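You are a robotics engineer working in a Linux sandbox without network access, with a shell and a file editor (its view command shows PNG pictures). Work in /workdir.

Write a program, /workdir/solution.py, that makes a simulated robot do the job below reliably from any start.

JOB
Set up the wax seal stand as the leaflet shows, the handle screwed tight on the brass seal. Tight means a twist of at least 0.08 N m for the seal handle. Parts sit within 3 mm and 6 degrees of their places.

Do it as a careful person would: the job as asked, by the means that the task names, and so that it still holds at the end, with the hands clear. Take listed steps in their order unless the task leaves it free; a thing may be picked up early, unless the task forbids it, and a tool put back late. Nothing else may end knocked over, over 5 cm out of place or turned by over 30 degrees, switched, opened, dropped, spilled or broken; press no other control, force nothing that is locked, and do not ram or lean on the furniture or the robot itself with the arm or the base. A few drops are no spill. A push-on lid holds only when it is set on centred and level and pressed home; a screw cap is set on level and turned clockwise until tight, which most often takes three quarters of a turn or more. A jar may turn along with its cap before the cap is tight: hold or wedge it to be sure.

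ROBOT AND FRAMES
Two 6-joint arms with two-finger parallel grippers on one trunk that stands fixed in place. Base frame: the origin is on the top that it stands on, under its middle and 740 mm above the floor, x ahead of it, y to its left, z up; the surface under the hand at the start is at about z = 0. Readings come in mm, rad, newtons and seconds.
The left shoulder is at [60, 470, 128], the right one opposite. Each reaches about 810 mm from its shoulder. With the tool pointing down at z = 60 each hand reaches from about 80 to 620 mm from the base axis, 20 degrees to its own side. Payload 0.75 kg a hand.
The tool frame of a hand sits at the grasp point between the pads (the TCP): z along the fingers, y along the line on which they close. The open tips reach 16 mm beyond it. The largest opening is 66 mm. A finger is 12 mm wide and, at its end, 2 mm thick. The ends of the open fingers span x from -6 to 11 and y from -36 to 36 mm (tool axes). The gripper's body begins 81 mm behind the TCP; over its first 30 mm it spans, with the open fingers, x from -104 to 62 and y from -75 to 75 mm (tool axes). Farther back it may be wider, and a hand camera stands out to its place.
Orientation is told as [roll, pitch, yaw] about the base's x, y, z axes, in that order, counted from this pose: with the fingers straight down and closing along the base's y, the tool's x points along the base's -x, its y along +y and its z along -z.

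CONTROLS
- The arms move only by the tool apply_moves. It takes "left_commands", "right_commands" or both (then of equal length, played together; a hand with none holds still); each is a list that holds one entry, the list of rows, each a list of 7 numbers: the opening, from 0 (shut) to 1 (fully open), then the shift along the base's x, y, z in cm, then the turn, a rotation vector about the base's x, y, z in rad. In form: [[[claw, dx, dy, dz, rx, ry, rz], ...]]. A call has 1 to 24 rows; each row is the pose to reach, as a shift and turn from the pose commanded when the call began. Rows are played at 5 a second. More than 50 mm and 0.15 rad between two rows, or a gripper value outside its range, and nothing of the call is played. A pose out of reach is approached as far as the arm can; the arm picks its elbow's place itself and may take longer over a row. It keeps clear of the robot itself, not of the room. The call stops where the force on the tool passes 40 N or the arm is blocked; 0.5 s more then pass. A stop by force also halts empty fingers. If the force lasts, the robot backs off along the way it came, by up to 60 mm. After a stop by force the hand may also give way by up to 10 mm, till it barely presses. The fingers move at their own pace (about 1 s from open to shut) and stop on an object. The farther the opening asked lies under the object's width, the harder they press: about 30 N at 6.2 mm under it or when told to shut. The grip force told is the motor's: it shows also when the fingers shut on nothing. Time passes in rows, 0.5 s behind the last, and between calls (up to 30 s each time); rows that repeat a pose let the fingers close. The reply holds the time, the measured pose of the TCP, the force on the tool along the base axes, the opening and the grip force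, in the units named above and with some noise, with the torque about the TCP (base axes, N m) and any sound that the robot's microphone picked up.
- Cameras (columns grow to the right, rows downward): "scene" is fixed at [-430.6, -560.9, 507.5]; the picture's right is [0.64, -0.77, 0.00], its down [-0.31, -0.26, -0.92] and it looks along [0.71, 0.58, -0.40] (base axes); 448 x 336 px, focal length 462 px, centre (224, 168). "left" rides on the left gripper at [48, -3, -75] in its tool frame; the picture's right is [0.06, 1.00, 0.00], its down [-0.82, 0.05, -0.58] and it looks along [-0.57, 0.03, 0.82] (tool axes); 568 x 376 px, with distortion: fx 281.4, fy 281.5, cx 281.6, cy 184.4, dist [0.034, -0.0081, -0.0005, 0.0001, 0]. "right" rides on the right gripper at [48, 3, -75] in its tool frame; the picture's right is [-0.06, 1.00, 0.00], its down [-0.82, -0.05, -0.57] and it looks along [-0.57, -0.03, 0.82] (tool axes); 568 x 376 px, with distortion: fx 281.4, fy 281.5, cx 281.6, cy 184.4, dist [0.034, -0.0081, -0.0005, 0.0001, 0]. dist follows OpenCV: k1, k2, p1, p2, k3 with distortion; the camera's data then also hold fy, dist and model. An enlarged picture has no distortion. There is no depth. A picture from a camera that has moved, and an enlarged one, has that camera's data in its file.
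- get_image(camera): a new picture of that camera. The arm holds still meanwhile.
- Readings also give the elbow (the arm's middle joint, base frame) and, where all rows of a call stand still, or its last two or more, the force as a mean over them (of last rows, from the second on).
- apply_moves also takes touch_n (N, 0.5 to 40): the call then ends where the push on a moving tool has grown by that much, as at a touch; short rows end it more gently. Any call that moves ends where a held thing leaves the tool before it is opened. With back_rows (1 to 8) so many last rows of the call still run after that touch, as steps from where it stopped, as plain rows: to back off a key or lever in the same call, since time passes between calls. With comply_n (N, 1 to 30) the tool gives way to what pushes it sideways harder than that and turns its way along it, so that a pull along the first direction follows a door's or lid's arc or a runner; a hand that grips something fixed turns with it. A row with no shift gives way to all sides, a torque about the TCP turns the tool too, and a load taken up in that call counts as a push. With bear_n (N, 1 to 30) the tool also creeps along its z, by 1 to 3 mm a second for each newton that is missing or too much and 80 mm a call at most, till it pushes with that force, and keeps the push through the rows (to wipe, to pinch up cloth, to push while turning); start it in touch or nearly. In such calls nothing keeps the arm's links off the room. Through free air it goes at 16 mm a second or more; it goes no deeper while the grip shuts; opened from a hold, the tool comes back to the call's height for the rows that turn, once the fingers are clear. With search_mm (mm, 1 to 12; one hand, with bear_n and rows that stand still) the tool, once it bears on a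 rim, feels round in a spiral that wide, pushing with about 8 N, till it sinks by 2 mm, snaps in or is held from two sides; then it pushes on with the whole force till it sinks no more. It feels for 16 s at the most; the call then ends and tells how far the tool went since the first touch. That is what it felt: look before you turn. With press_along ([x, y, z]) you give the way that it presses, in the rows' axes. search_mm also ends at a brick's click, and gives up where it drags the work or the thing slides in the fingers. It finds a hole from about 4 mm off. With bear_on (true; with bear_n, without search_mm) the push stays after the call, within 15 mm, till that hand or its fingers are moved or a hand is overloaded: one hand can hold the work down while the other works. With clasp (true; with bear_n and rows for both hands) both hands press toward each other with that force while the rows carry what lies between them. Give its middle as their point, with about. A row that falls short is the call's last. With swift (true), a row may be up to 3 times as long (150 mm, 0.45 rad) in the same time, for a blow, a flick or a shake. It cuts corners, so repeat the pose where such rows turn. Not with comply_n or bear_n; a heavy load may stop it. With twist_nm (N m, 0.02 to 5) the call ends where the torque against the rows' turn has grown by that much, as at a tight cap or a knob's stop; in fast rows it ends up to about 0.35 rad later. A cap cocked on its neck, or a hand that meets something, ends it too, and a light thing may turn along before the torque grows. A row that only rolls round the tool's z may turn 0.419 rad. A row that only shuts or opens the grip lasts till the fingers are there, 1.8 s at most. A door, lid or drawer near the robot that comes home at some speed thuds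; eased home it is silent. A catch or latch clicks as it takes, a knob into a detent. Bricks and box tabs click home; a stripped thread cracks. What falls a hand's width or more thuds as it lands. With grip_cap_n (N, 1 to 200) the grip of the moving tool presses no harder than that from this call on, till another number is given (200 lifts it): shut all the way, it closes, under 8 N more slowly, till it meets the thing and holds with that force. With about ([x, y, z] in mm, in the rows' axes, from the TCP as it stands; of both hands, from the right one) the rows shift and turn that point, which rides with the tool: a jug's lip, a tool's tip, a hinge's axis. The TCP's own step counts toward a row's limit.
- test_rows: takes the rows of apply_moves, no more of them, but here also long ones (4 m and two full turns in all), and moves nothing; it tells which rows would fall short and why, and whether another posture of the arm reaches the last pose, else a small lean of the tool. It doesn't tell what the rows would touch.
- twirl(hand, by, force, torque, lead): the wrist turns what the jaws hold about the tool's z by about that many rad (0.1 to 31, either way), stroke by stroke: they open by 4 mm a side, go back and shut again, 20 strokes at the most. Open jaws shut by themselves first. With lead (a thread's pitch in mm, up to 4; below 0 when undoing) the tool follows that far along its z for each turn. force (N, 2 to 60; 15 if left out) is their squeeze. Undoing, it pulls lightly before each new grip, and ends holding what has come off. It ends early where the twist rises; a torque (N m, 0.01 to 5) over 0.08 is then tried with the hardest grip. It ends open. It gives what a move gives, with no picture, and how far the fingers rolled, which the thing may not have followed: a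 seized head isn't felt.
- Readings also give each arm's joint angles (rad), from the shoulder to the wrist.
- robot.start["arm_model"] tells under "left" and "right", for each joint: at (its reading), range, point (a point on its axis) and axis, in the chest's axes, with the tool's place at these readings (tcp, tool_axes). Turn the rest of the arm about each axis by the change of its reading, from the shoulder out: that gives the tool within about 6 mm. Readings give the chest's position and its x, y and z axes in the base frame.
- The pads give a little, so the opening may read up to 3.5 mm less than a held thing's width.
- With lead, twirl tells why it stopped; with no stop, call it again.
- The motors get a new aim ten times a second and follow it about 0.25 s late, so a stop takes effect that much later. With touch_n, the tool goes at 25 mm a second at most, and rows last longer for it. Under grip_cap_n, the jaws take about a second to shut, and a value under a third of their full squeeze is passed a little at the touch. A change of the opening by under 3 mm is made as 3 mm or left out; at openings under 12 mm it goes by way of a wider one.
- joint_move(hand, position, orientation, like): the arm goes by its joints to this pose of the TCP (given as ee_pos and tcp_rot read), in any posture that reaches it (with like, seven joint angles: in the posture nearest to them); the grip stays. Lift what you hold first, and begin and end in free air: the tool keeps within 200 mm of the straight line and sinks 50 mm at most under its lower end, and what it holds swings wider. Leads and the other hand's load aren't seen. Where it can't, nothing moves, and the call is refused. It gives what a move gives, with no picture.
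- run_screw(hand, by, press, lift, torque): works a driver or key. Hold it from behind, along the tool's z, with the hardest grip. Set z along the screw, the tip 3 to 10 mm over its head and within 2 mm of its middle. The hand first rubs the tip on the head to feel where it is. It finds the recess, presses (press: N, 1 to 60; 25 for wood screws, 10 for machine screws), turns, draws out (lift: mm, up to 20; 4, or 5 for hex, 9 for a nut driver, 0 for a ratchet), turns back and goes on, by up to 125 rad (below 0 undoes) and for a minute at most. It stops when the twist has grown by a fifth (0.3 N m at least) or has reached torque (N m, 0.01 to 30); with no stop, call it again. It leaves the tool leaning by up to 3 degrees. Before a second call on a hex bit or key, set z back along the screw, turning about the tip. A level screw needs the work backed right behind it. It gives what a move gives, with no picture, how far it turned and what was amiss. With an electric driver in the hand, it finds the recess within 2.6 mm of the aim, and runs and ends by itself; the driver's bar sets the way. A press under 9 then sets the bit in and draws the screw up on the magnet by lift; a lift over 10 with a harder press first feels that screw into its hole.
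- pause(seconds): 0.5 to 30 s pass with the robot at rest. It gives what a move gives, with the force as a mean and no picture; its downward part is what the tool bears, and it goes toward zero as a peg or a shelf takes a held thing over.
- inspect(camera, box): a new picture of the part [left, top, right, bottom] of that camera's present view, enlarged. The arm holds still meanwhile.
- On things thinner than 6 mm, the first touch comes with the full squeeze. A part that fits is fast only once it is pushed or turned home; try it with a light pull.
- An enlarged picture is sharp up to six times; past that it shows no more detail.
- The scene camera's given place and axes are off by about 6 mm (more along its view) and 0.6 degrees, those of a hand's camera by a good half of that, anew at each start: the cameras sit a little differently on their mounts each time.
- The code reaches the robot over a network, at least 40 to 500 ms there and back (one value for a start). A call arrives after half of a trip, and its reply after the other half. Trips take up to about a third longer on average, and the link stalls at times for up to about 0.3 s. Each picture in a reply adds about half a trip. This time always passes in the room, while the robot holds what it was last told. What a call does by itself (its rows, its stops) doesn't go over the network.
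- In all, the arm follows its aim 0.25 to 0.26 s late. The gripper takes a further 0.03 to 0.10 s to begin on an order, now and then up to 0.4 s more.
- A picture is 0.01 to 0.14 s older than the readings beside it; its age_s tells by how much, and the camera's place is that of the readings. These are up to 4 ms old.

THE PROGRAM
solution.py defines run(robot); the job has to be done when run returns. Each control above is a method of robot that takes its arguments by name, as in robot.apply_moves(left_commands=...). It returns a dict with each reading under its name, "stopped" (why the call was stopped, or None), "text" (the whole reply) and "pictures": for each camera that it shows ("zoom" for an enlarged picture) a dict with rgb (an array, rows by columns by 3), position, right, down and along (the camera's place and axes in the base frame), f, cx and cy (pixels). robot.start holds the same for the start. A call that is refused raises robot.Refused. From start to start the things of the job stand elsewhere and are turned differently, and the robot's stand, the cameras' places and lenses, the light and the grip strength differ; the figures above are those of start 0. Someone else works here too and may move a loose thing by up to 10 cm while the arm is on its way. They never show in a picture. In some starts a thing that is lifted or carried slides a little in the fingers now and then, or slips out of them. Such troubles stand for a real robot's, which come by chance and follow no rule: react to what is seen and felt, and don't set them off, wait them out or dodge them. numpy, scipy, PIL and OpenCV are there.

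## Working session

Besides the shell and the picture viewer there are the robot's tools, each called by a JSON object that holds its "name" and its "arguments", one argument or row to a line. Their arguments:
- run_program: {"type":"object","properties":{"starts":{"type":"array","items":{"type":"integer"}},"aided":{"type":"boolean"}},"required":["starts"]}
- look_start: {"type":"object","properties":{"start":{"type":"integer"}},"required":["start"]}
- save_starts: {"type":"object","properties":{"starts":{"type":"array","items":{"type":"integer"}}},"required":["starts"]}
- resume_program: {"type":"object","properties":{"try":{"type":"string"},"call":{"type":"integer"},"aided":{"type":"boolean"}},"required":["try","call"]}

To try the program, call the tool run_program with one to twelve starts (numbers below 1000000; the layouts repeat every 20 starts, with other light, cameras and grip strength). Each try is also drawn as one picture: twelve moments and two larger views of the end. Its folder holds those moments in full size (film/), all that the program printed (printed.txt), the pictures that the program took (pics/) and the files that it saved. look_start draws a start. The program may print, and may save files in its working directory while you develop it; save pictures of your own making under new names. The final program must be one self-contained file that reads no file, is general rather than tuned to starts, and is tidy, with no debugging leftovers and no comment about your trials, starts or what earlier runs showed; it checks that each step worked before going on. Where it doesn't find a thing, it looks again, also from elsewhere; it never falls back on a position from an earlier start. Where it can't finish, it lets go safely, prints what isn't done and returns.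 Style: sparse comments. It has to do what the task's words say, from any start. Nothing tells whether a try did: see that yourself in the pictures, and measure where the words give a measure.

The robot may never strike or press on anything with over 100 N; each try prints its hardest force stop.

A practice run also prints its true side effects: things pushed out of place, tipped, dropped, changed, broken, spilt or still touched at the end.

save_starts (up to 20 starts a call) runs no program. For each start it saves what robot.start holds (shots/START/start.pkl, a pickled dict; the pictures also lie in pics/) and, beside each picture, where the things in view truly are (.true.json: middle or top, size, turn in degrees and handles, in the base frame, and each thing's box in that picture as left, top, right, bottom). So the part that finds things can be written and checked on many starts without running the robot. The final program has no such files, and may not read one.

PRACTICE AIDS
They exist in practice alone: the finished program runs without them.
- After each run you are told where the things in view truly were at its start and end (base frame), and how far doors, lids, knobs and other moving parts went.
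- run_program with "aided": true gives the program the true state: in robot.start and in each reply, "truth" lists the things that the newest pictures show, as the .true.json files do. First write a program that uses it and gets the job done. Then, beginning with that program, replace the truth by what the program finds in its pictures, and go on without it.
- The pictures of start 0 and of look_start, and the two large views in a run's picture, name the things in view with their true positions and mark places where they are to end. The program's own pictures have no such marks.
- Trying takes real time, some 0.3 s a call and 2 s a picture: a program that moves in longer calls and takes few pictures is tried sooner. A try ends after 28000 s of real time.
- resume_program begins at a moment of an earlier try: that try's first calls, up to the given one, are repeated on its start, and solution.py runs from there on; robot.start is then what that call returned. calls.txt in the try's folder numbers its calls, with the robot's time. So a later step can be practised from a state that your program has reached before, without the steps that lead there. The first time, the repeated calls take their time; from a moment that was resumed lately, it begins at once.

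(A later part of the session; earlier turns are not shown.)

```bash
cd /workdir; ls; wc -l src/*.py; cat mk.sh; cat ed.py
```

```text
base.py
cal.pkl
cov.py
dp.py
dv.py
e1.py
e2.py
e3.py
e4.py
e5.py
e6.py
e7.py
ed.py
ev.sh
fake.py
fit0.py
kin0.py
lg.sh
log.txt
m.py
mk.sh
off.py
old
ov.py
pics
plot.py
runs
sh.py
shots
sim.py
solution.py
src
st.py
st2.py
start0
t1.py
t10.py
t11.py
t12.py
t2.py
t3.py
t4.py
t5.py
t6.py
t7.py
t8.py
t9.py
tr.sh
v
vis0.py
zm.py
   103 src/a_head.py
   208 src/b_view.py
   276 src/c_arm.py
   335 src/d_parts.py
    64 src/dev_collect.py
    24 src/dev_fric.py
    40 src/dev_geo.py
    41 src/dev_ins.py
    39 src/dev_land.py
    15 src/dev_mount.py
    21 src/dev_roll.py
    23 src/dev_slip.py
    20 src/dev_topple.py
    49 src/dev_twist.py
    81 src/e_room.py
   639 src/f_job.py
   103 src/z_log.py
  2081 total
#!/bin/sh
cd /workdir; cat src/a_head.py src/b_view.py src/c_arm.py src/d_parts.py src/e_room.py src/f_job.py "$@" > solution.py; python3 -c "import solution" 
def sub(f,a,b,n=1):
    f='/workdir/src/%s.py'%f
    s=open(f).read(); assert s.count(a)>=1,(f,a); open(f,'w').write(s.replace(a,b) if n==0 else s.replace(a,b,n))
def cut(f,a,b,new):
    f='/workdir/src/%s.py'%f
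    s=open(f).read(); i=s.index(a); k=s.index(b,i); open(f,'w').write(s[:i]+new+s[k:])
```

```bash
cd /workdir; cat src/a_head.py src/b_view.py
```

```text
"""Sets up the wax seal stand: tea light, stove, spoon, brass seal, screwed-on handle.

All geometry is in mm in the stand's frame: the origin lies on the table under the round
pocket and y points to the spoon's fork. The hand cameras find their true pose from the
mat's grid, and these fixes calibrate the arms as the job goes on.
"""
import copy
from contextlib import suppress
from functools import cached_property, reduce

import cv2
import numpy as np
from scipy.optimize import least_squares
from scipy.spatial.transform import Rotation

X, Y, Z = np.eye(3)
DEG = np.pi / 180
DOWN = np.diag([-1.0, 1.0, -1.0])

MAT_Z = 8.0
MAT_MID = np.array([20.0, 0.0])
MAT_HALF = np.array([120.0, 260.0])
BOLD_LINES = np.array([4, 1])
STAND_Z = 30.0
POCKET_Z = 23.0
STAND_HALF = np.array([40.0, 96.0])


class Trouble(Exception):
    """A step did not work."""


class Blocked(Trouble):
    """A move was not begun, as something is in its way."""


class Lost(Trouble):
    """A part is nowhere to be seen, or out of reach."""


def check(stopped):
    if stopped:
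        raise Trouble("a move was stopped: %s" % stopped)


def norm(v):
    return np.linalg.norm(v, axis=-1)


def unit(v):
    return v / np.maximum(norm(v), 1e-9)[..., None]


def rot(v):
    v = np.array(v, float)
    return Rotation.from_rotvec(v.reshape(-1, 3)).as_matrix().reshape(v.shape + (3,))


def rotvec(R):
    return Rotation.from_matrix(R.reshape(-1, 3, 3).copy()).as_rotvec().reshape(R.shape[:-1])


def angle(a, b):
    return np.arccos(np.clip((unit(a) * unit(b)).sum(-1), -1, 1))


def facing(yaw, lean=0.0):
    """Tool axes with the camera looking toward yaw; lean tips its view toward the vertical."""
    return rot(Z * yaw) @ rot(Y * lean) @ DOWN


class Pose:
    """A rigid pose, or an array of them."""

    def __init__(self, p=(0, 0, 0), R=np.eye(3)):
        self.p, self.R = np.array(p, float), np.array(R, float)

    def __matmul__(self, other):
        return Pose(self.p + (self.R @ other.p[..., None])[..., 0], self.R @ other.R)

    def __getitem__(self, i):
        return Pose(self.p[i], self.R[i])

    def __call__(self, points):
        return points @ np.swapaxes(self.R, -1, -2) + self.p[..., None, :]

    def inv(self):
        Rt = np.swapaxes(self.R, -1, -2)
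        return Pose(-(Rt @ self.p[..., None])[..., 0], Rt)

    def moved(self, shift=(0, 0, 0), turn=(0, 0, 0)):
        return Pose(self.p + shift, rot(turn) @ self.R)

    def to(self, other):
        """Shift and rotation vector that lead to the other pose."""
        turn = rotvec(other.R @ np.swapaxes(self.R, -1, -2))
        return np.concatenate([other.p - self.p, turn], -1)

    @staticmethod
    def stack(poses):
        return Pose([a.p for a in poses], [a.R for a in poses])



GREY, PALE, WOOD, GOLD, COPPER, BROWN, WAX, DARK = range(8)
# Each colour as a line in the plane of log(red / green) and log(green / blue).
HUES = np.array([[[-0.04, -0.04], [0.06, 0.06]], [[0, 0.02], [0.08, 0.13]], [[0.14, 0.27], [0.26, 0.45]],
                 [[0.02, 0.5], [0.36, 1.05]], [[0.45, 0.42], [0.8, 0.78]], [[0.22, 0.06], [0.58, 0.23]],
                 [[0.6, 0.01], [1.4, -0.22]]], np.float32)
class View:
    """One picture with its camera. `hidden` marks what the fingers cover."""

    def __init__(self, pic):
        self.picture, self.rgb = pic, np.asarray(pic["rgb"], np.float32)
        self.h, self.w = self.rgb.shape[:2]
        self.f = pic["f"]
        self.K = np.array([[self.f, 0, pic["cx"] - 0.5], [0, pic.get("fy", self.f), pic["cy"] - 0.5], [0, 0, 1]])
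        self.dist = np.array(pic.get("dist", np.zeros(5)), float)
        u, _, vt = np.linalg.svd(np.array([pic["right"], pic["down"], pic["along"]]).T)
        self.cam = Pose(pic["position"], u @ vt)
        self.hidden = np.zeros((self.h, self.w), np.uint8)
        self.fixed, self.frame = False, Pose()
        self.grey = np.ones(3)

    @cached_property
    def colours(self):
        """How far each pixel belongs to each of the HUES."""
        log = np.log((cv2.GaussianBlur(self.rgb, (0, 0), 0.8) + 4) / self.grey).astype(np.float32)
        hue = np.stack([log[..., 0] - log[..., 1], log[..., 1] - log[..., 2]], -1)
        near = []
        for a, b in HUES:
            t = np.clip((hue - a) @ (b - a) / ((b - a) @ (b - a)), 0, 1)
            near.append(1 / (1 + (norm(hue - a - t[..., None] * (b - a)) / 0.05) ** 4))
        near = np.stack(near, -1)
        bright = np.clip((log.mean(2) - np.log(np.percentile(self.rgb, 97))) / 0.15 + 3.3, 0, 1)
        near[..., PALE] *= bright
        near[..., GREY] *= 1 - bright
        near /= near.sum(-1, keepdims=True) + 0.003
        near[..., GOLD] = np.maximum(near[..., GOLD], 0.4 * (self.rgb[..., :2].min(2) > 246))
        dark = np.clip((50 - self.rgb.max(2)) / 20 + 0.5, 0, 1)[..., None]
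        return np.concatenate([near * (1 - 0.5 * dark), dark], -1).astype(np.float32)

    @cached_property
    def tones(self):
        """The picture with its contrasts evened out, for finding edges."""
        root = np.sqrt(cv2.GaussianBlur(self.rgb, (0, 0), 0.7) + 8)
        return 2 * root - root.mean(2, keepdims=True)

    def within(self, frame):
        view = copy.copy(self)
        view.cam, view.frame = frame.inv() @ self.cam, frame
        return view

    def project(self, points):
        c = (points - self.cam.p) @ self.cam.R
        depth = np.maximum(c[..., 2], 1.0)
        x, y = c[..., 0] / depth, c[..., 1] / depth
        k1, k2, p1, p2 = self.dist[:4]
        r2 = np.minimum(x * x + y * y, 3)
        g = 1 + k1 * r2 + k2 * r2 * r2
        u = x * g + 2 * p1 * x * y + p2 * (r2 + 2 * x * x)
        v = y * g + 2 * p2 * x * y + p1 * (r2 + 2 * y * y)
        return np.stack([u, v], -1) * np.diag(self.K)[:2] + self.K[:2, 2]

    def rays(self, uv):
        xy = cv2.undistortPoints(np.array(uv, float).reshape(-1, 1, 2), self.K, self.dist)
        return np.c_[xy.reshape(-1, 2), np.ones(len(xy))]

    def on_level(self, uv, z):
        d = self.rays(uv) @ self.cam.R.T
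        return self.cam.p + d * ((z - self.cam.p[2]) / np.minimum(d[:, 2], -1e-3))[:, None]

    def pick(self, image, uv):
        u = np.clip(uv[..., 0] + 0.5, 0, self.w - 1).astype(int)
        return image[np.clip(uv[..., 1] + 0.5, 0, self.h - 1).astype(int), u]

    def sample(self, image, uv):
        u, v = np.clip(uv[..., 0], 0, self.w - 1.001), np.clip(uv[..., 1], 0, self.h - 1.001)
        i, j = v.astype(int), u.astype(int)
        a, b = (v - i)[..., None], (u - j)[..., None]
        return ((1 - a) * ((1 - b) * image[i, j] + b * image[i, j + 1])
                + a * ((1 - b) * image[i + 1, j] + b * image[i + 1, j + 1]))

    def shows(self, uv):
        inside = (uv > 2).all(-1) & (uv < [self.w - 3, self.h - 3]).all(-1)
        return inside & (self.pick(self.hidden, uv) == 0)

    def cover(self, points, margin):
        hull = cv2.convexHull(np.clip(self.project(points), -5000, 5000).astype(np.int32))
        cv2.fillConvexPoly(self.hidden, hull, 1)
        cv2.polylines(self.hidden, [hull], True, 1, 2 * margin + 1)


def grid_lines(view, anywhere):
    """Pixels on thin bright lines of a grey ground: place, direction across, strength."""
    g = cv2.GaussianBlur(np.log(view.rgb.mean(2) + 12), (0, 0), 1.3)
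    gy, gx = np.gradient(g)
    gxy, gxx = np.gradient(gx)
    gyy = np.gradient(gy)[0]
    spread = np.hypot((gxx - gyy) / 2, gxy)
    peak = spread - (gxx + gyy) / 2
    a = np.arctan2(-2 * gxy, gyy - gxx) / 2
    off = (gx * np.cos(a) + gy * np.sin(a)) / np.maximum(peak, 1e-9)
    calm = cv2.dilate(np.hypot(gx, gy), np.ones((7, 7), np.uint8)) < 0.09
    soft = cv2.GaussianBlur(view.rgb, (0, 0), 1.5)
    grey = (np.ptp(soft, axis=2) < 0.36 * soft.max(2)) & (soft.mean(2) > 25)
    line = (np.abs(off) < 0.6) & (peak > 0.0015) & (np.abs(2 * spread - peak) < 0.45 * peak)
    v, u = np.nonzero(line & calm & grey)
    if len(u) == 0:
        return np.zeros((0, 2)), np.zeros((0, 2)), np.zeros(0)
    across = np.c_[np.cos(a[v, u]), np.sin(a[v, u])]
    uv = np.c_[u, v] + across * off[v, u, None]
    ground = view.on_level(uv, MAT_Z)
    ray = ground - view.cam.p
    keep = view.shows(uv) & (-10 * view.f * ray[:, 2] > 6.5 * norm(ray) ** 2)
    if not anywhere:
        keep &= (np.abs(ground[:, :2] - MAT_MID) < MAT_HALF - 8).all(1)
        for level in (ground, view.on_level(uv, STAND_Z)):
            keep &= (np.abs(level[:, :2]) > STAND_HALF + 1).any(1)
    return uv[keep], across[keep], peak[v, u][keep]


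def fit_grid(rays, planes, weight, cam, turn_sd, height_span):
    """Camera pose, up to whole cells, that lays the line pixels on the 10 mm grid."""
    R = cam.R
    for tol in (0.15, 0.1, 0.07, 0.05, 0.05):
        n = planes @ R.T
        crossing = (np.abs(n[:, 1]) > np.abs(n[:, 0])).astype(int)
        along = np.eye(3)[1 - crossing]
        miss, J = (n * along).sum(1), np.cross(n, along)
        w = weight / (1 + (miss / tol) ** 2) ** 2 / 0.15 ** 2
        pull = (J.T * w) @ miss + rotvec(R @ cam.R.T) / turn_sd ** 2
        R = rot(-np.linalg.solve((J.T * w) @ J + np.eye(3) / turn_sd ** 2, pull)) @ R
    weight = weight * (np.abs(miss) < 0.15)
    rows, height = np.arange(len(rays)), cam.p[2] - MAT_Z
    d = rays @ R.T
    slope = d[:, :2] / -d[:, 2:]
    far = norm(slope - np.median(slope, 0)) * height
    heights = height + np.arange(-height_span, height_span + 0.1, 0.5)
    wave = np.exp(0.2j * np.pi * heights[:, None] * slope[rows, crossing]) * weight / (1 + (far / 70) ** 2)
    wave = np.stack([wave[:, crossing == k].sum(1) for k in (0, 1)], 1)
    best = np.argmax(np.abs(wave).sum(1))
    p = np.r_[-np.angle(wave[best]) / (0.2 * np.pi), heights[best] + MAT_Z]
    p[:2] += 10 * np.round((cam.p[:2] - p[:2]) / 10)
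    for reach, tol in ((50, 2), (70, 1.5), (100, 1.2), (150, 1), (300, 0.7), (300, 0.5), (300, 0.4)):
        d = rays @ R.T
        d *= ((MAT_Z - p[2]) / d[:, 2])[:, None]
        at = (p + d)[rows, crossing]
        miss = (at + 5) % 10 - 5
        g = np.eye(3)[crossing] - np.outer(d[rows, crossing] / d[:, 2], Z)
        J = np.c_[g, np.cross(d, g)]
        w = weight / (1 + (miss / tol) ** 2) ** 2 / (1 + (far / reach) ** 4) / norm(g) ** 2
        info = (J.T * w) @ J + np.diag([0.01] * 3 + [1000] * 3)
        step = np.linalg.solve(info, -(J.T * w) @ miss)
        p, R = p + step[:3], rot(step[3:]) @ R
    good = (np.abs(miss) < 0.6) & (weight > 0)
    share = min((weight * good)[crossing == k].sum() / (weight[crossing == k].sum() + 12) for k in (0, 1))
    return share, Pose(p, R), np.linalg.inv(info) * 0.5, good, crossing, np.round(at / 10).astype(int)


def fix_on_mat(view, rough, anywhere=False):
    """True camera pose and its covariance from the mat's grid, or None."""
    uv, across, strength = grid_lines(view, anywhere)
    if len(uv) < 150:
        return None
    rays = view.rays(uv)
    planes = unit(np.cross(rays, view.rays(uv + across[:, ::-1] * [1, -1])))
    weight = np.minimum(strength / np.percentile(strength, 80), 1)
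    tries = [np.zeros(3)] + ([0.04 * X, -0.04 * X, 0.04 * Y, -0.04 * Y] if rough else [])
    turn_sd, span = (0.04, 25) if rough else (0.004, 5)
    fits = [fit_grid(rays, planes, weight, view.cam.moved(turn=t), turn_sd, span) for t in tries]
    share, cam, cov, good, crossing, number = max(fits, key=lambda fit: fit[0])
    if share < 0.6:
        return None
    if rough:
        for k in (0, 1):
            sets = [strength[good & (crossing == k) & (number % 5 == j)] for j in range(5)]
            bold = np.array([s.sum() / (len(s) + 3) for s in sets])
            if bold.max() < 1.2 * np.sort(bold)[-2]:
                return None
            cam.p[k] += 10 * (BOLD_LINES[k] - bold.argmax())
            cam.p[k] += 50 * np.round((view.cam.p[k] - cam.p[k]) / 50)
    elif norm(cam.p - view.cam.p) > 4 or norm(view.cam.to(cam)[3:]) > 1.5 * DEG:
        return None
    return cam, cov




def mat_colour(view, otherwise):
    """The colour cast of the picture, from the grey of the mat."""
    cells = np.mgrid[-90:131:8, -250:251:8].reshape(2, -1).T
    cells = cells[(np.abs(cells) > STAND_HALF + 20).any(1)]
    uv = view.project(np.c_[cells, np.full(len(cells), MAT_Z)])
    rgb = view.pick(view.rgb, uv[view.shows(uv)]) + 4
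    rgb = rgb[np.ptp(rgb, axis=1) < 0.3 * rgb.max(1)]
    return np.median(rgb / rgb.mean(1, keepdims=True), 0) * [1.015, 1, 0.985] if len(rgb) > 40 else otherwise


def stand_offset(view):
    """Where the stand's origin lies, in whole 50 mm squares, in a view that is fixed on the grid only."""
    cells = np.mgrid[-125:170:10, -295:300:10].reshape(2, -1).T
    kind = (np.abs(cells - MAT_MID) < MAT_HALF).all(1) * 1 + (np.abs(cells) < STAND_HALF).all(1)
    offsets = np.mgrid[0:551:50, -350:351:50, 0:1].reshape(3, -1).T
    uv = view.project(np.c_[cells, np.array([0, MAT_Z, STAND_Z])[kind]] + offsets[:, None])
    soft = cv2.GaussianBlur(view.rgb, (0, 0), 2)
    log = np.log(soft / np.median(view.pick(soft, grid_lines(view, True)[0]), 0) + 0.02)
    seen = np.where(log[..., 0] - log[..., 2] > 0.28, 0, np.where(log.mean(2) > 0.35, 2, 1))
    score = (np.where(view.pick(seen, uv) == kind, 1, -1) * view.shows(uv) * np.where(kind == 2, 3, 1)).sum(1)
    second, best = np.argsort(score)[-2:]
    return offsets[best] if score[best] > max(score[second] + 40, 250) else None
```

```bash
cd /workdir; cat src/c_arm.py src/e_room.py
```

```text
JOINTS = [0, 1, 3, 4, 5, 6]
# Joint offsets, sag of the joints, camera mount (shift, turn), base (shift, yaw).
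CAL_MEAN = np.r_[np.zeros(6), np.array([0, 0, 0.3, -0.8, -0.7, 0]) * DEG, np.zeros(10)]
CAL_SD = np.r_[np.array([1.5, 1, 1, 3, 2, 3, 0.01, 0.4, 0.8, 0.7, 0.5, 0.01]) * DEG,
               [3.5] * 3, [0.4 * DEG] * 3, 15, 15, 0.5, 1.5 * DEG]
PLAY = np.array([0.18, 0.9, 0.4, 0.2, 0.3, 0.2]) * DEG
FULL_OPENING = 66.0
# Cuts through a finger: z, x from, x to, y from, y to (y counted from the pad's face).
FINGER = np.array([[16, -1.6, 8.4, 0, 1.5], [8, -2.9, 10, 0, 5], [0, -4.3, 11.6, 0, 8.6], [-12, -6.3, 13.9, 0, 14],
                   [-25, -9, 17, 0, 20], [-42, -13, 21, 0, 28], [-60, -18, 28, 0, 28]])
# The gripper's body as balls: x, y, z, radius.
BODY = np.array([[-6, y, -95, 36] for y in (-58, -29, 0, 29, 58)]
                + [[50, 0, -86, 20], [-92, 0, -120, 42], [-55, 0, -125, 28], [0, 0, -150, 50], [0, 0, -200, 50]], float)


def finger_points(width, cuts=FINGER):
    one = np.array([[x, y, c[0]] for c in cuts for x in (c[1], (c[1] + c[2]) / 2, c[2]) for y in c[3:]])
    return [(one + Y * width / 2) * [1, side, 1] for side in (1, -1)]


class Arm:
    """One arm: calibrated kinematics, its camera, and moves that allow for joint friction."""

    def __init__(self, robot, side):
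        self.robot, self.side = robot, side
        self.sign = 1 if side == "left" else -1
        start = robot.start
        model = start["arm_model"][side]
        chest = Pose(start["chest position"], np.array(start["chest axes"]).T)
        self.q_ref = np.array(model["at"])[JOINTS]
        self.points = chest(np.array(model["point"])[JOINTS])
        self.axes = unit(np.array(model["axis"])[JOINTS]) @ chest.R.T
        self.limits = np.array(model["range"])[JOINTS]
        self.tool_ref = chest @ Pose(model["tcp"], rot(rotvec(np.array(model["tool_axes"]).T)))
        self.cal, self.cal_mean, self.cal_sd = CAL_MEAN.copy(), CAL_MEAN.copy(), CAL_SD.copy()
        self.fixes, self.grey = [], np.ones(3)
        self.lag, self.play = np.zeros(6), PLAY.copy()
        self.opening, self.spindle = FULL_OPENING, -Z
        self.read(start)
        self.mount = self.chain(self.q)[0].inv() @ View(start["pictures"][side]).cam

    def chain(self, q):
        """Uncalibrated tool pose with the joints' axes and places, in the base frame."""
        turns = rot(self.axes * (q - self.q_ref)[..., None])
        frame = Pose(np.zeros(q.shape[:-1] + (3,)), np.broadcast_to(np.eye(3), q.shape[:-1] + (3, 3)))
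        axes, points = [], []
        for j, at in enumerate(self.points):
            axes.append(frame.R @ self.axes[j])
            points.append(frame.R @ at + frame.p)
            frame = frame @ Pose(at - turns[..., j, :, :] @ at, turns[..., j, :, :])
        return frame @ self.tool_ref, np.stack(axes, -2), np.stack(points, -2)

    def joints_for(self, pose, q, steps=25):
        for _ in range(steps):
            tool, axes, points = self.chain(q)
            miss = tool.to(pose) * [1, 1, 1, 200, 200, 200]
            if np.abs(miss).max() < 0.005:
                break
            Jt = np.concatenate([np.cross(axes, tool.p[..., None, :] - points), 200 * axes], -1)
            step = np.linalg.solve(Jt @ np.swapaxes(Jt, -1, -2) + 20 * np.eye(6), Jt @ miss[..., None])[..., 0]
            q = q + step / np.maximum(np.abs(step).max(-1, keepdims=True) / 0.6, 1)
        return q, norm(miss) < 0.5

    def errors(self, q, cal):
        tool, axes, points = self.chain(q)
        hand, forearm = (tool.p + points[..., 4, :]) / 2, (points[..., 2, :] + points[..., 4, :]) / 2
        mass = np.stack([forearm] * 2 + [hand] * 4, -2)
        return cal[:6] + cal[6:12] * (axes * np.cross(mass - points, -Z)).sum(-1) / 300

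    def base(self, cal=None):
        cal = self.cal if cal is None else cal
        return Pose(cal[18:21], rot(Z * cal[21]))

    def camera_mount(self, cal=None):
        cal = self.cal if cal is None else cal
        return Pose(cal[12:15], rot(cal[15:18])) @ self.mount

    def tool(self, q=None, cal=None):
        """True pose of the TCP."""
        q, cal = self.q if q is None else q, self.cal if cal is None else cal
        return self.base(cal) @ self.chain(q + self.errors(q, cal))[0]

    def solve(self, pose, near=None):
        """Joint readings that give the true pose, and whether the arm can take them."""
        pose = self.base().inv() @ pose
        if near is None:
            wrist = pose.p - 200 * pose.R[..., 2] - self.points[0]
            q = np.zeros(pose.p.shape[:-1] + (6,)) + [0, 0.4, 1.3, 0, 1.4, 0]
            q[..., 0] = np.arctan2(wrist[..., 1], wrist[..., 0]) * self.axes[0, 2]
            tool, axes, _ = self.chain(q)
            q[..., 5] = (tool.to(pose)[..., 3:] * axes[..., 5, :]).sum(-1)
        else:
            q = np.zeros(pose.p.shape[:-1] + (6,)) + near
        q, ok = self.joints_for(pose, q)
        q = q - self.errors(q - self.cal[:6], self.cal)
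        low, high = self.limits[:, 0] + 0.07, self.limits[:, 1] - 0.07
        low[2:5], high[3] = (0.5, -2, 0.2), 2
        if near is None:
            q[..., 5] = (q[..., 5] + np.pi) % (2 * np.pi) - np.pi
        else:
            low, high = np.minimum(low, near - 0.04), np.maximum(high, near + 0.04)
        return q, ok & ((q > low) & (q < high)).all(-1)

    def calibrate(self):
        qs = np.array([fix[0] for fix in self.fixes])
        cams = Pose.stack([fix[1] for fix in self.fixes])
        white = []
        for age, (_, _, cov) in enumerate(self.fixes[::-1]):
            slack = np.array([0.3] * 3 + [0.07 * DEG] * 3) * (0.3, 0.6, 1, 1.5)[min(age, 3)]
            white.insert(0, np.linalg.cholesky(np.linalg.inv(cov + np.diag(slack ** 2))).T)
        white = np.array(white)

        def misfit(x):
            cal = self.cal_mean + x * self.cal_sd
            miss = (white @ cams.to(self.tool(qs, cal) @ self.camera_mount(cal))[..., None])[..., 0]
            return np.r_[(miss / (1 + (norm(miss) / 6) ** 2)[:, None] ** 0.25).ravel(), x]

        x = least_squares(misfit, (self.cal - self.cal_mean) / self.cal_sd, max_nfev=10).x
        self.cal = self.cal_mean + x * self.cal_sd

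    def look(self, box=None):
        if box is None:
            view = View(self.robot.get_image(camera=self.side)["pictures"][self.side])
        else:
            view = View(self.robot.inspect(camera=self.side, box=box)["pictures"]["zoom"])
        view.q, view.width, view.grey = self.q, self.width, self.grey
        self.place_view(view)
        return view

    def place_view(self, view):
        view.tool = self.tool(view.q)
        view.cam = view.tool @ self.camera_mount()
        view.hidden[:] = 0
        margin = 9 if self.cal_sd[12] > 1 else 1
        for piece in finger_points(view.width, FINGER[:6]):
            view.cover(view.tool(piece), int(margin * view.f / 90))

    def fix(self, view):
        """Calibrates the arm with the view, if that shows enough of the mat."""
        fix = fix_on_mat(view, False) if len(self.fixes) > 2 else None
        fix = fix or fix_on_mat(view, True)
        if fix and len(self.fixes) > 2 and norm(fix[0].p - view.cam.p) > 12:
            fix = None
        if fix:
            self.fixes = self.fixes[-39:] + [(view.q, *fix)]
            self.calibrate()
            self.place_view(view)
            view.fixed = True
            view.grey = self.grey = 0.6 * self.grey + 0.4 * mat_colour(view, self.grey)
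        return view

    def find_fingers(self, views):
        """Corrects the camera's place on the hand by where the open fingertips show."""
        brightest = np.max([view.rgb for view in views], axis=0)
        view = View({**views[0].picture, "rgb": brightest * 80 / np.percentile(brightest.max(2), 70)})
        view.cam = self.camera_mount()
        tips, share = FINGERTIPS.fit([view], Pose(), [5, 5, 5, 0.001, 0.001, 0.001], (6, 5, 4, 3, 2, 1.4, 1, 0.7, 0.5))
        if share > 0.4:
            self.cal[12:15] = self.cal_mean[12:15] = self.cal[12:15] - tips.p
            self.cal_sd[12:15] = 0.15
            self.calibrate()
        return share > 0.4

    def zoom(self, view, points):
        """An enlarged picture of these points, from where the view was taken."""
        uv, size = view.project(points), np.array([view.w, view.h])
        half = size * np.clip((np.ptp(uv, axis=0) / size).max() / 2 + 0.04, 0.09, 0.5)
        middle = np.clip((uv.min(0) + uv.max(0)) / 2, half, size - half)
        return self.look([int(edge) for edge in np.r_[middle - half, middle + half]])

    def read(self, reply):
        side = self.side
        axes = Rotation.from_euler("xyz", reply[side + "_tcp_rot"]).as_matrix() @ DOWN
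        rough = np.array(reply[side + "_joint angles"])[JOINTS]
        self.q = self.joints_for(Pose(reply[side + "_ee_pos"], axes), rough)[0]
        self.width = reply[side + "_grip_width"]
        self.force, self.twist = np.array(reply[side + "_ft_force"]), reply[side + "_torque"][2]
        self.reply = reply

    def send(self, start, poses, **options):
        rows = [[self.opening / FULL_OPENING, *(step[:3] / 10), *step[3:]] for step in map(start.to, poses)]
        rows = [[float(value) for value in row] for row in rows]
        self.read(self.robot.apply_moves(**{self.side + "_commands": [rows]}, **options))
        self.spindle = rot(rows[-1][4:]) @ self.spindle
        return self.reply["stopped"]

    def anchor(self):
        """Commands a known pose, so that `spindle` is the very axis about which only the wrist turns."""
        pose = self.chain(self.q)[0].moved(8 * Z)
        angles = Rotation.from_matrix(pose.R @ DOWN).as_euler("xyz")
        self.read(self.robot.joint_move(hand=self.side, position=pose.p.tolist(), orientation=angles.tolist(),
                                        like=self.reply[self.side + "_joint angles"]))
        self.spindle, self.lag = pose.R[:, 2], np.zeros(6)
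        return self.reply["stopped"]

    def roll(self, turn, step=0.25, **options):
        """Turns the wrist alone; seen from above, a positive turn is clockwise."""
        turns = np.linspace(0, turn, int(abs(turn) / step) + 2)[1:]
        self.lag[5] = np.sign(turn) * self.play[5]
        return self.send(Pose(), [Pose(R=rot(self.spindle * a)) for a in [*turns, turn, turn]], **options)

    def bear_down(self):
        """Lets the joints tend downward, short of moving, so that a shaken hand does not creep up."""
        step = self.solve(self.tool().moved(-Z), self.q)[0] - self.q
        lag = 0.7 * self.play * np.clip(3 * step / np.abs(step).max(), -1, 1)
        lag[5] = self.lag[5]
        poses = self.chain(self.q + np.array([self.lag, lag]))[0]
        self.lag = lag
        return self.send(poses[0], [poses[1]] * 2)

    def bears_twist(self, least):
        """Whether the wrist keeps up at least this torque, taken over several readings."""
        twists = [self.twist]
        while len(twists) < 4 and np.mean(twists) > least:
            self.read(self.robot.pause(seconds=0.5))
            twists.append(self.twist)
        return np.mean(twists) > least

    def follow(self, path, pace=30.0, **options):
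        """Runs through joint waypoints, leading each joint by its play. Returns why it stopped."""
        q0, lag0 = self.q.copy(), self.lag.copy()
        aims, lag, last = [q0 + lag0], lag0, q0
        for q in path:
            lag = np.clip(lag + 10 * (q - last), -self.play, self.play)
            probes = self.chain(np.linspace(aims[-1], q + lag, 9))[0]
            steps = 8 * probes[:-1].to(probes[1:])
            turn = max(norm(steps[:, 3:]).max(), np.abs(q + lag - aims[-1]).max())
            count = int(max(norm(steps[:, :3]).max() / pace, turn / 0.13)) + 1
            aims += list(np.linspace(aims[-1], q + lag, count + 1)[1:])
            last = q
        poses = self.chain(np.array(aims + [aims[-1]]))[0]
        stopped = None
        for i in range(0, len(aims), 24):
            stopped = self.send(poses[i], [poses[k] for k in range(i + 1, min(i + 24, len(aims)) + 1)], **options)
            if stopped:
                self.lag = np.zeros(6)
                return stopped
        went = self.q - q0
        behind = aims[-1] - self.q
        sliding = (np.abs(went) > 0.4 * DEG) & (went * lag > 0)
        turned = sliding & (lag * lag0 < -0.9 * self.play ** 2)
        if len(aims) < 4 and np.abs(went).max() < 6 * DEG and not options:
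            seen = np.clip(np.abs(behind - lag0) / 2, 0.5 * PLAY, 2 * PLAY)
            self.play = np.where(turned, 0.6 * self.play + 0.4 * seen, self.play)
        self.lag = np.where(sliding, np.sign(lag) * self.play, np.clip(behind, -self.play, self.play))
        return None

    def straight(self, pose, pace=20.0, **options):
        here = self.tool()
        step = here.to(pose)
        count = int(max(norm(step[:3]) / 20, norm(step[3:]) / 0.12)) + 1
        path, q = [], self.q
        for k in range(1, count + 1):
            q, _ = self.solve(here.moved(step[:3] * k / count, step[3:] * k / count), q)
            path.append(q)
        if norm(self.tool(q).to(pose)[:3]) > 3:
            raise Trouble("a pose is out of reach")
        return self.follow(path, pace, **options)

    def settle(self, pose, tolerance, tries=4):
        """Corrects the tool's place until it lies within the tolerances along x, y and z."""
        for _ in range(tries):
            before = self.tool().p
            miss = pose.p - before
            if (np.abs(miss) < tolerance).all():
                break
            check(self.straight(pose))
            if miss[2] < -1.5 and self.tool().p[2] - before[2] > miss[2] / 4 and self.force[2] > 16:
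                self.straight(self.tool().moved(-2 * miss))
                raise Trouble("the fingers met something")

    def grip(self, opening, **options):
        self.opening = float(np.clip(opening, 0, FULL_OPENING))
        return self.send(Pose(), [Pose()] * 2, **options)


class Block:
    """An obstacle: a box whose edges along its own z are rounded."""

    def __init__(self, middle, half, rounding=0.0, R=np.eye(3)):
        self.pose, self.half, self.rounding = Pose(middle, R), np.array(half, float), rounding

    def at(self, pose):
        pose = pose @ self.pose
        return Block(pose.p, self.half, self.rounding, pose.R)

    def distance(self, points):
        d = np.abs((points - self.pose.p) @ self.pose.R) - self.half
        flat = d[..., :2] + self.rounding
        side = norm(np.maximum(flat, 0)) + np.minimum(flat.max(-1), 0) - self.rounding
        return np.hypot(np.maximum(side, 0), np.maximum(d[..., 2], 0)) + np.minimum(np.maximum(side, d[..., 2]), 0)


def drum(middle, radius, half_length, R=np.eye(3)):
    return Block(middle, [radius, radius, half_length], radius, R)


GROUND = [Block([0, 0, -100], [2000, 2000, 100]), Block([*MAT_MID, 0], [*MAT_HALF, MAT_Z])]
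STAND = Block([0, 0, 0], [*STAND_HALF, STAND_Z])
FORK = [drum([0, 78, 50], 5, 25), Block([0, 78, 80], [11, 4, 7])]
PEG_AND_REST = [drum([-28, -218, 9], 4.5, 10), Block([-56, 234, 10], [14, 5, 10])]
# The leaflet leans back from somewhere behind the mat; all that room is kept out of.
LEAFLET = Block(np.array([160, 0, 0]) + rot(Y * 23 * DEG) @ [150, 0, 140], [150, 600, 170], R=rot(Y * 23 * DEG))
# The trunk and the shoulders, in the base frame.
ROBOT = [drum([8, 0, 0], 52, 58), drum([8, 0, 0], 36, 120), drum([-15, 0, 0], 35, 500)]
ROBOT += [drum([60, y, 0], radius, height) for y in (470, -470) for radius, height in ((105, 40), (75, 170))]
# How far an arm may lean out past its own base; there is a wall on the right.
ELBOW_ROOM = {"left": 120, "right": 55}
LOW_PARTS = Block([0, 0, 0], [600, 600, 36])
BULK = {TEA_LIGHT: [drum([0, 0, 8], 19, 8)],
        STOVE: [drum([0, 0, 26.5], 29, 26.5)],
        SPOON: [drum([0, 0, -6], 17.6, 6.5), Block([30, 0, 0], [16, 2, 2]), drum([75, 0, 0], 6.3, 30, rot(Y * 90 * DEG))],
        SEAL: [Block([0, 0, 8.5], [12, 12, 8.5]), drum([0, 0, 21], 4, 4)],
        HANDLE: [drum([0, 0, 18], 8, 18), drum([0, 0, 52], 13, 17)]}


def ground_level(points, margin=0.0):
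    """Height of table, mat, stand or pocket under the points; the margin shrinks what is raised."""
    xy = points[..., :2]
    on_mat, on_stand = (np.abs(xy - MAT_MID) < MAT_HALF - margin).all(-1), (np.abs(xy) < STAND_HALF - margin).all(-1)
    in_pocket = (norm(xy) < 19.65 + margin) | (np.abs(xy - SQUARE_POCKET[:2]) < 12.5 + margin).all(-1)
    return np.select([in_pocket, on_stand, on_mat], [POCKET_Z, STAND_Z, MAT_Z], 0.0)


def gap(points, blocks):
    return reduce(np.minimum, (block.distance(points) for block in blocks))


def hand_balls(width):
    fingers = np.concatenate(finger_points(width))
    return np.r_[np.c_[fingers, np.zeros(len(fingers))], BODY]


def arm_balls(arm, q):
    """Middles of balls along the forearm and the hand, for keeping the arms apart."""
    tool, _, joints = arm.chain(q)
    elbow, wrist = joints[..., 2, :], joints[..., 4, :]
    forearm = np.stack([elbow + (wrist - elbow) * k for k in (0, 0.25, 0.5, 0.75)], -2)
    return arm.base()(forearm), arm.base()(tool(np.r_[BODY[:, :3], [[0, 0, -45], [0, 0, -10]]]))


def clearance(arm, q, blocks, width, other=None, load=None):
    """Least gap between the arm (with a load of points in the tool's frame) and its surroundings."""
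    balls = hand_balls(width)
    if load is not None:
        balls = np.r_[balls, np.c_[load, np.zeros(len(load))]]
    forearm, hand = arm_balls(arm, q)
    mine = np.concatenate([forearm, hand], -2)
    beyond_base = arm.sign * (mine[..., 1] - arm.base()(arm.points)[1, 1])
    least = np.min([(gap(arm.tool(q)(balls[:, :3]), blocks) - balls[:, 3]).min(-1),
                    gap(forearm, blocks).min(-1) - 45, ELBOW_ROOM[arm.side] - beyond_base.max(-1)], axis=0)
    if other is not None:
        theirs = np.concatenate(arm_balls(other, other.q))
        least = np.minimum(least, norm(mine[..., None, :] - theirs).min((-1, -2)) - 100)
    return least
```

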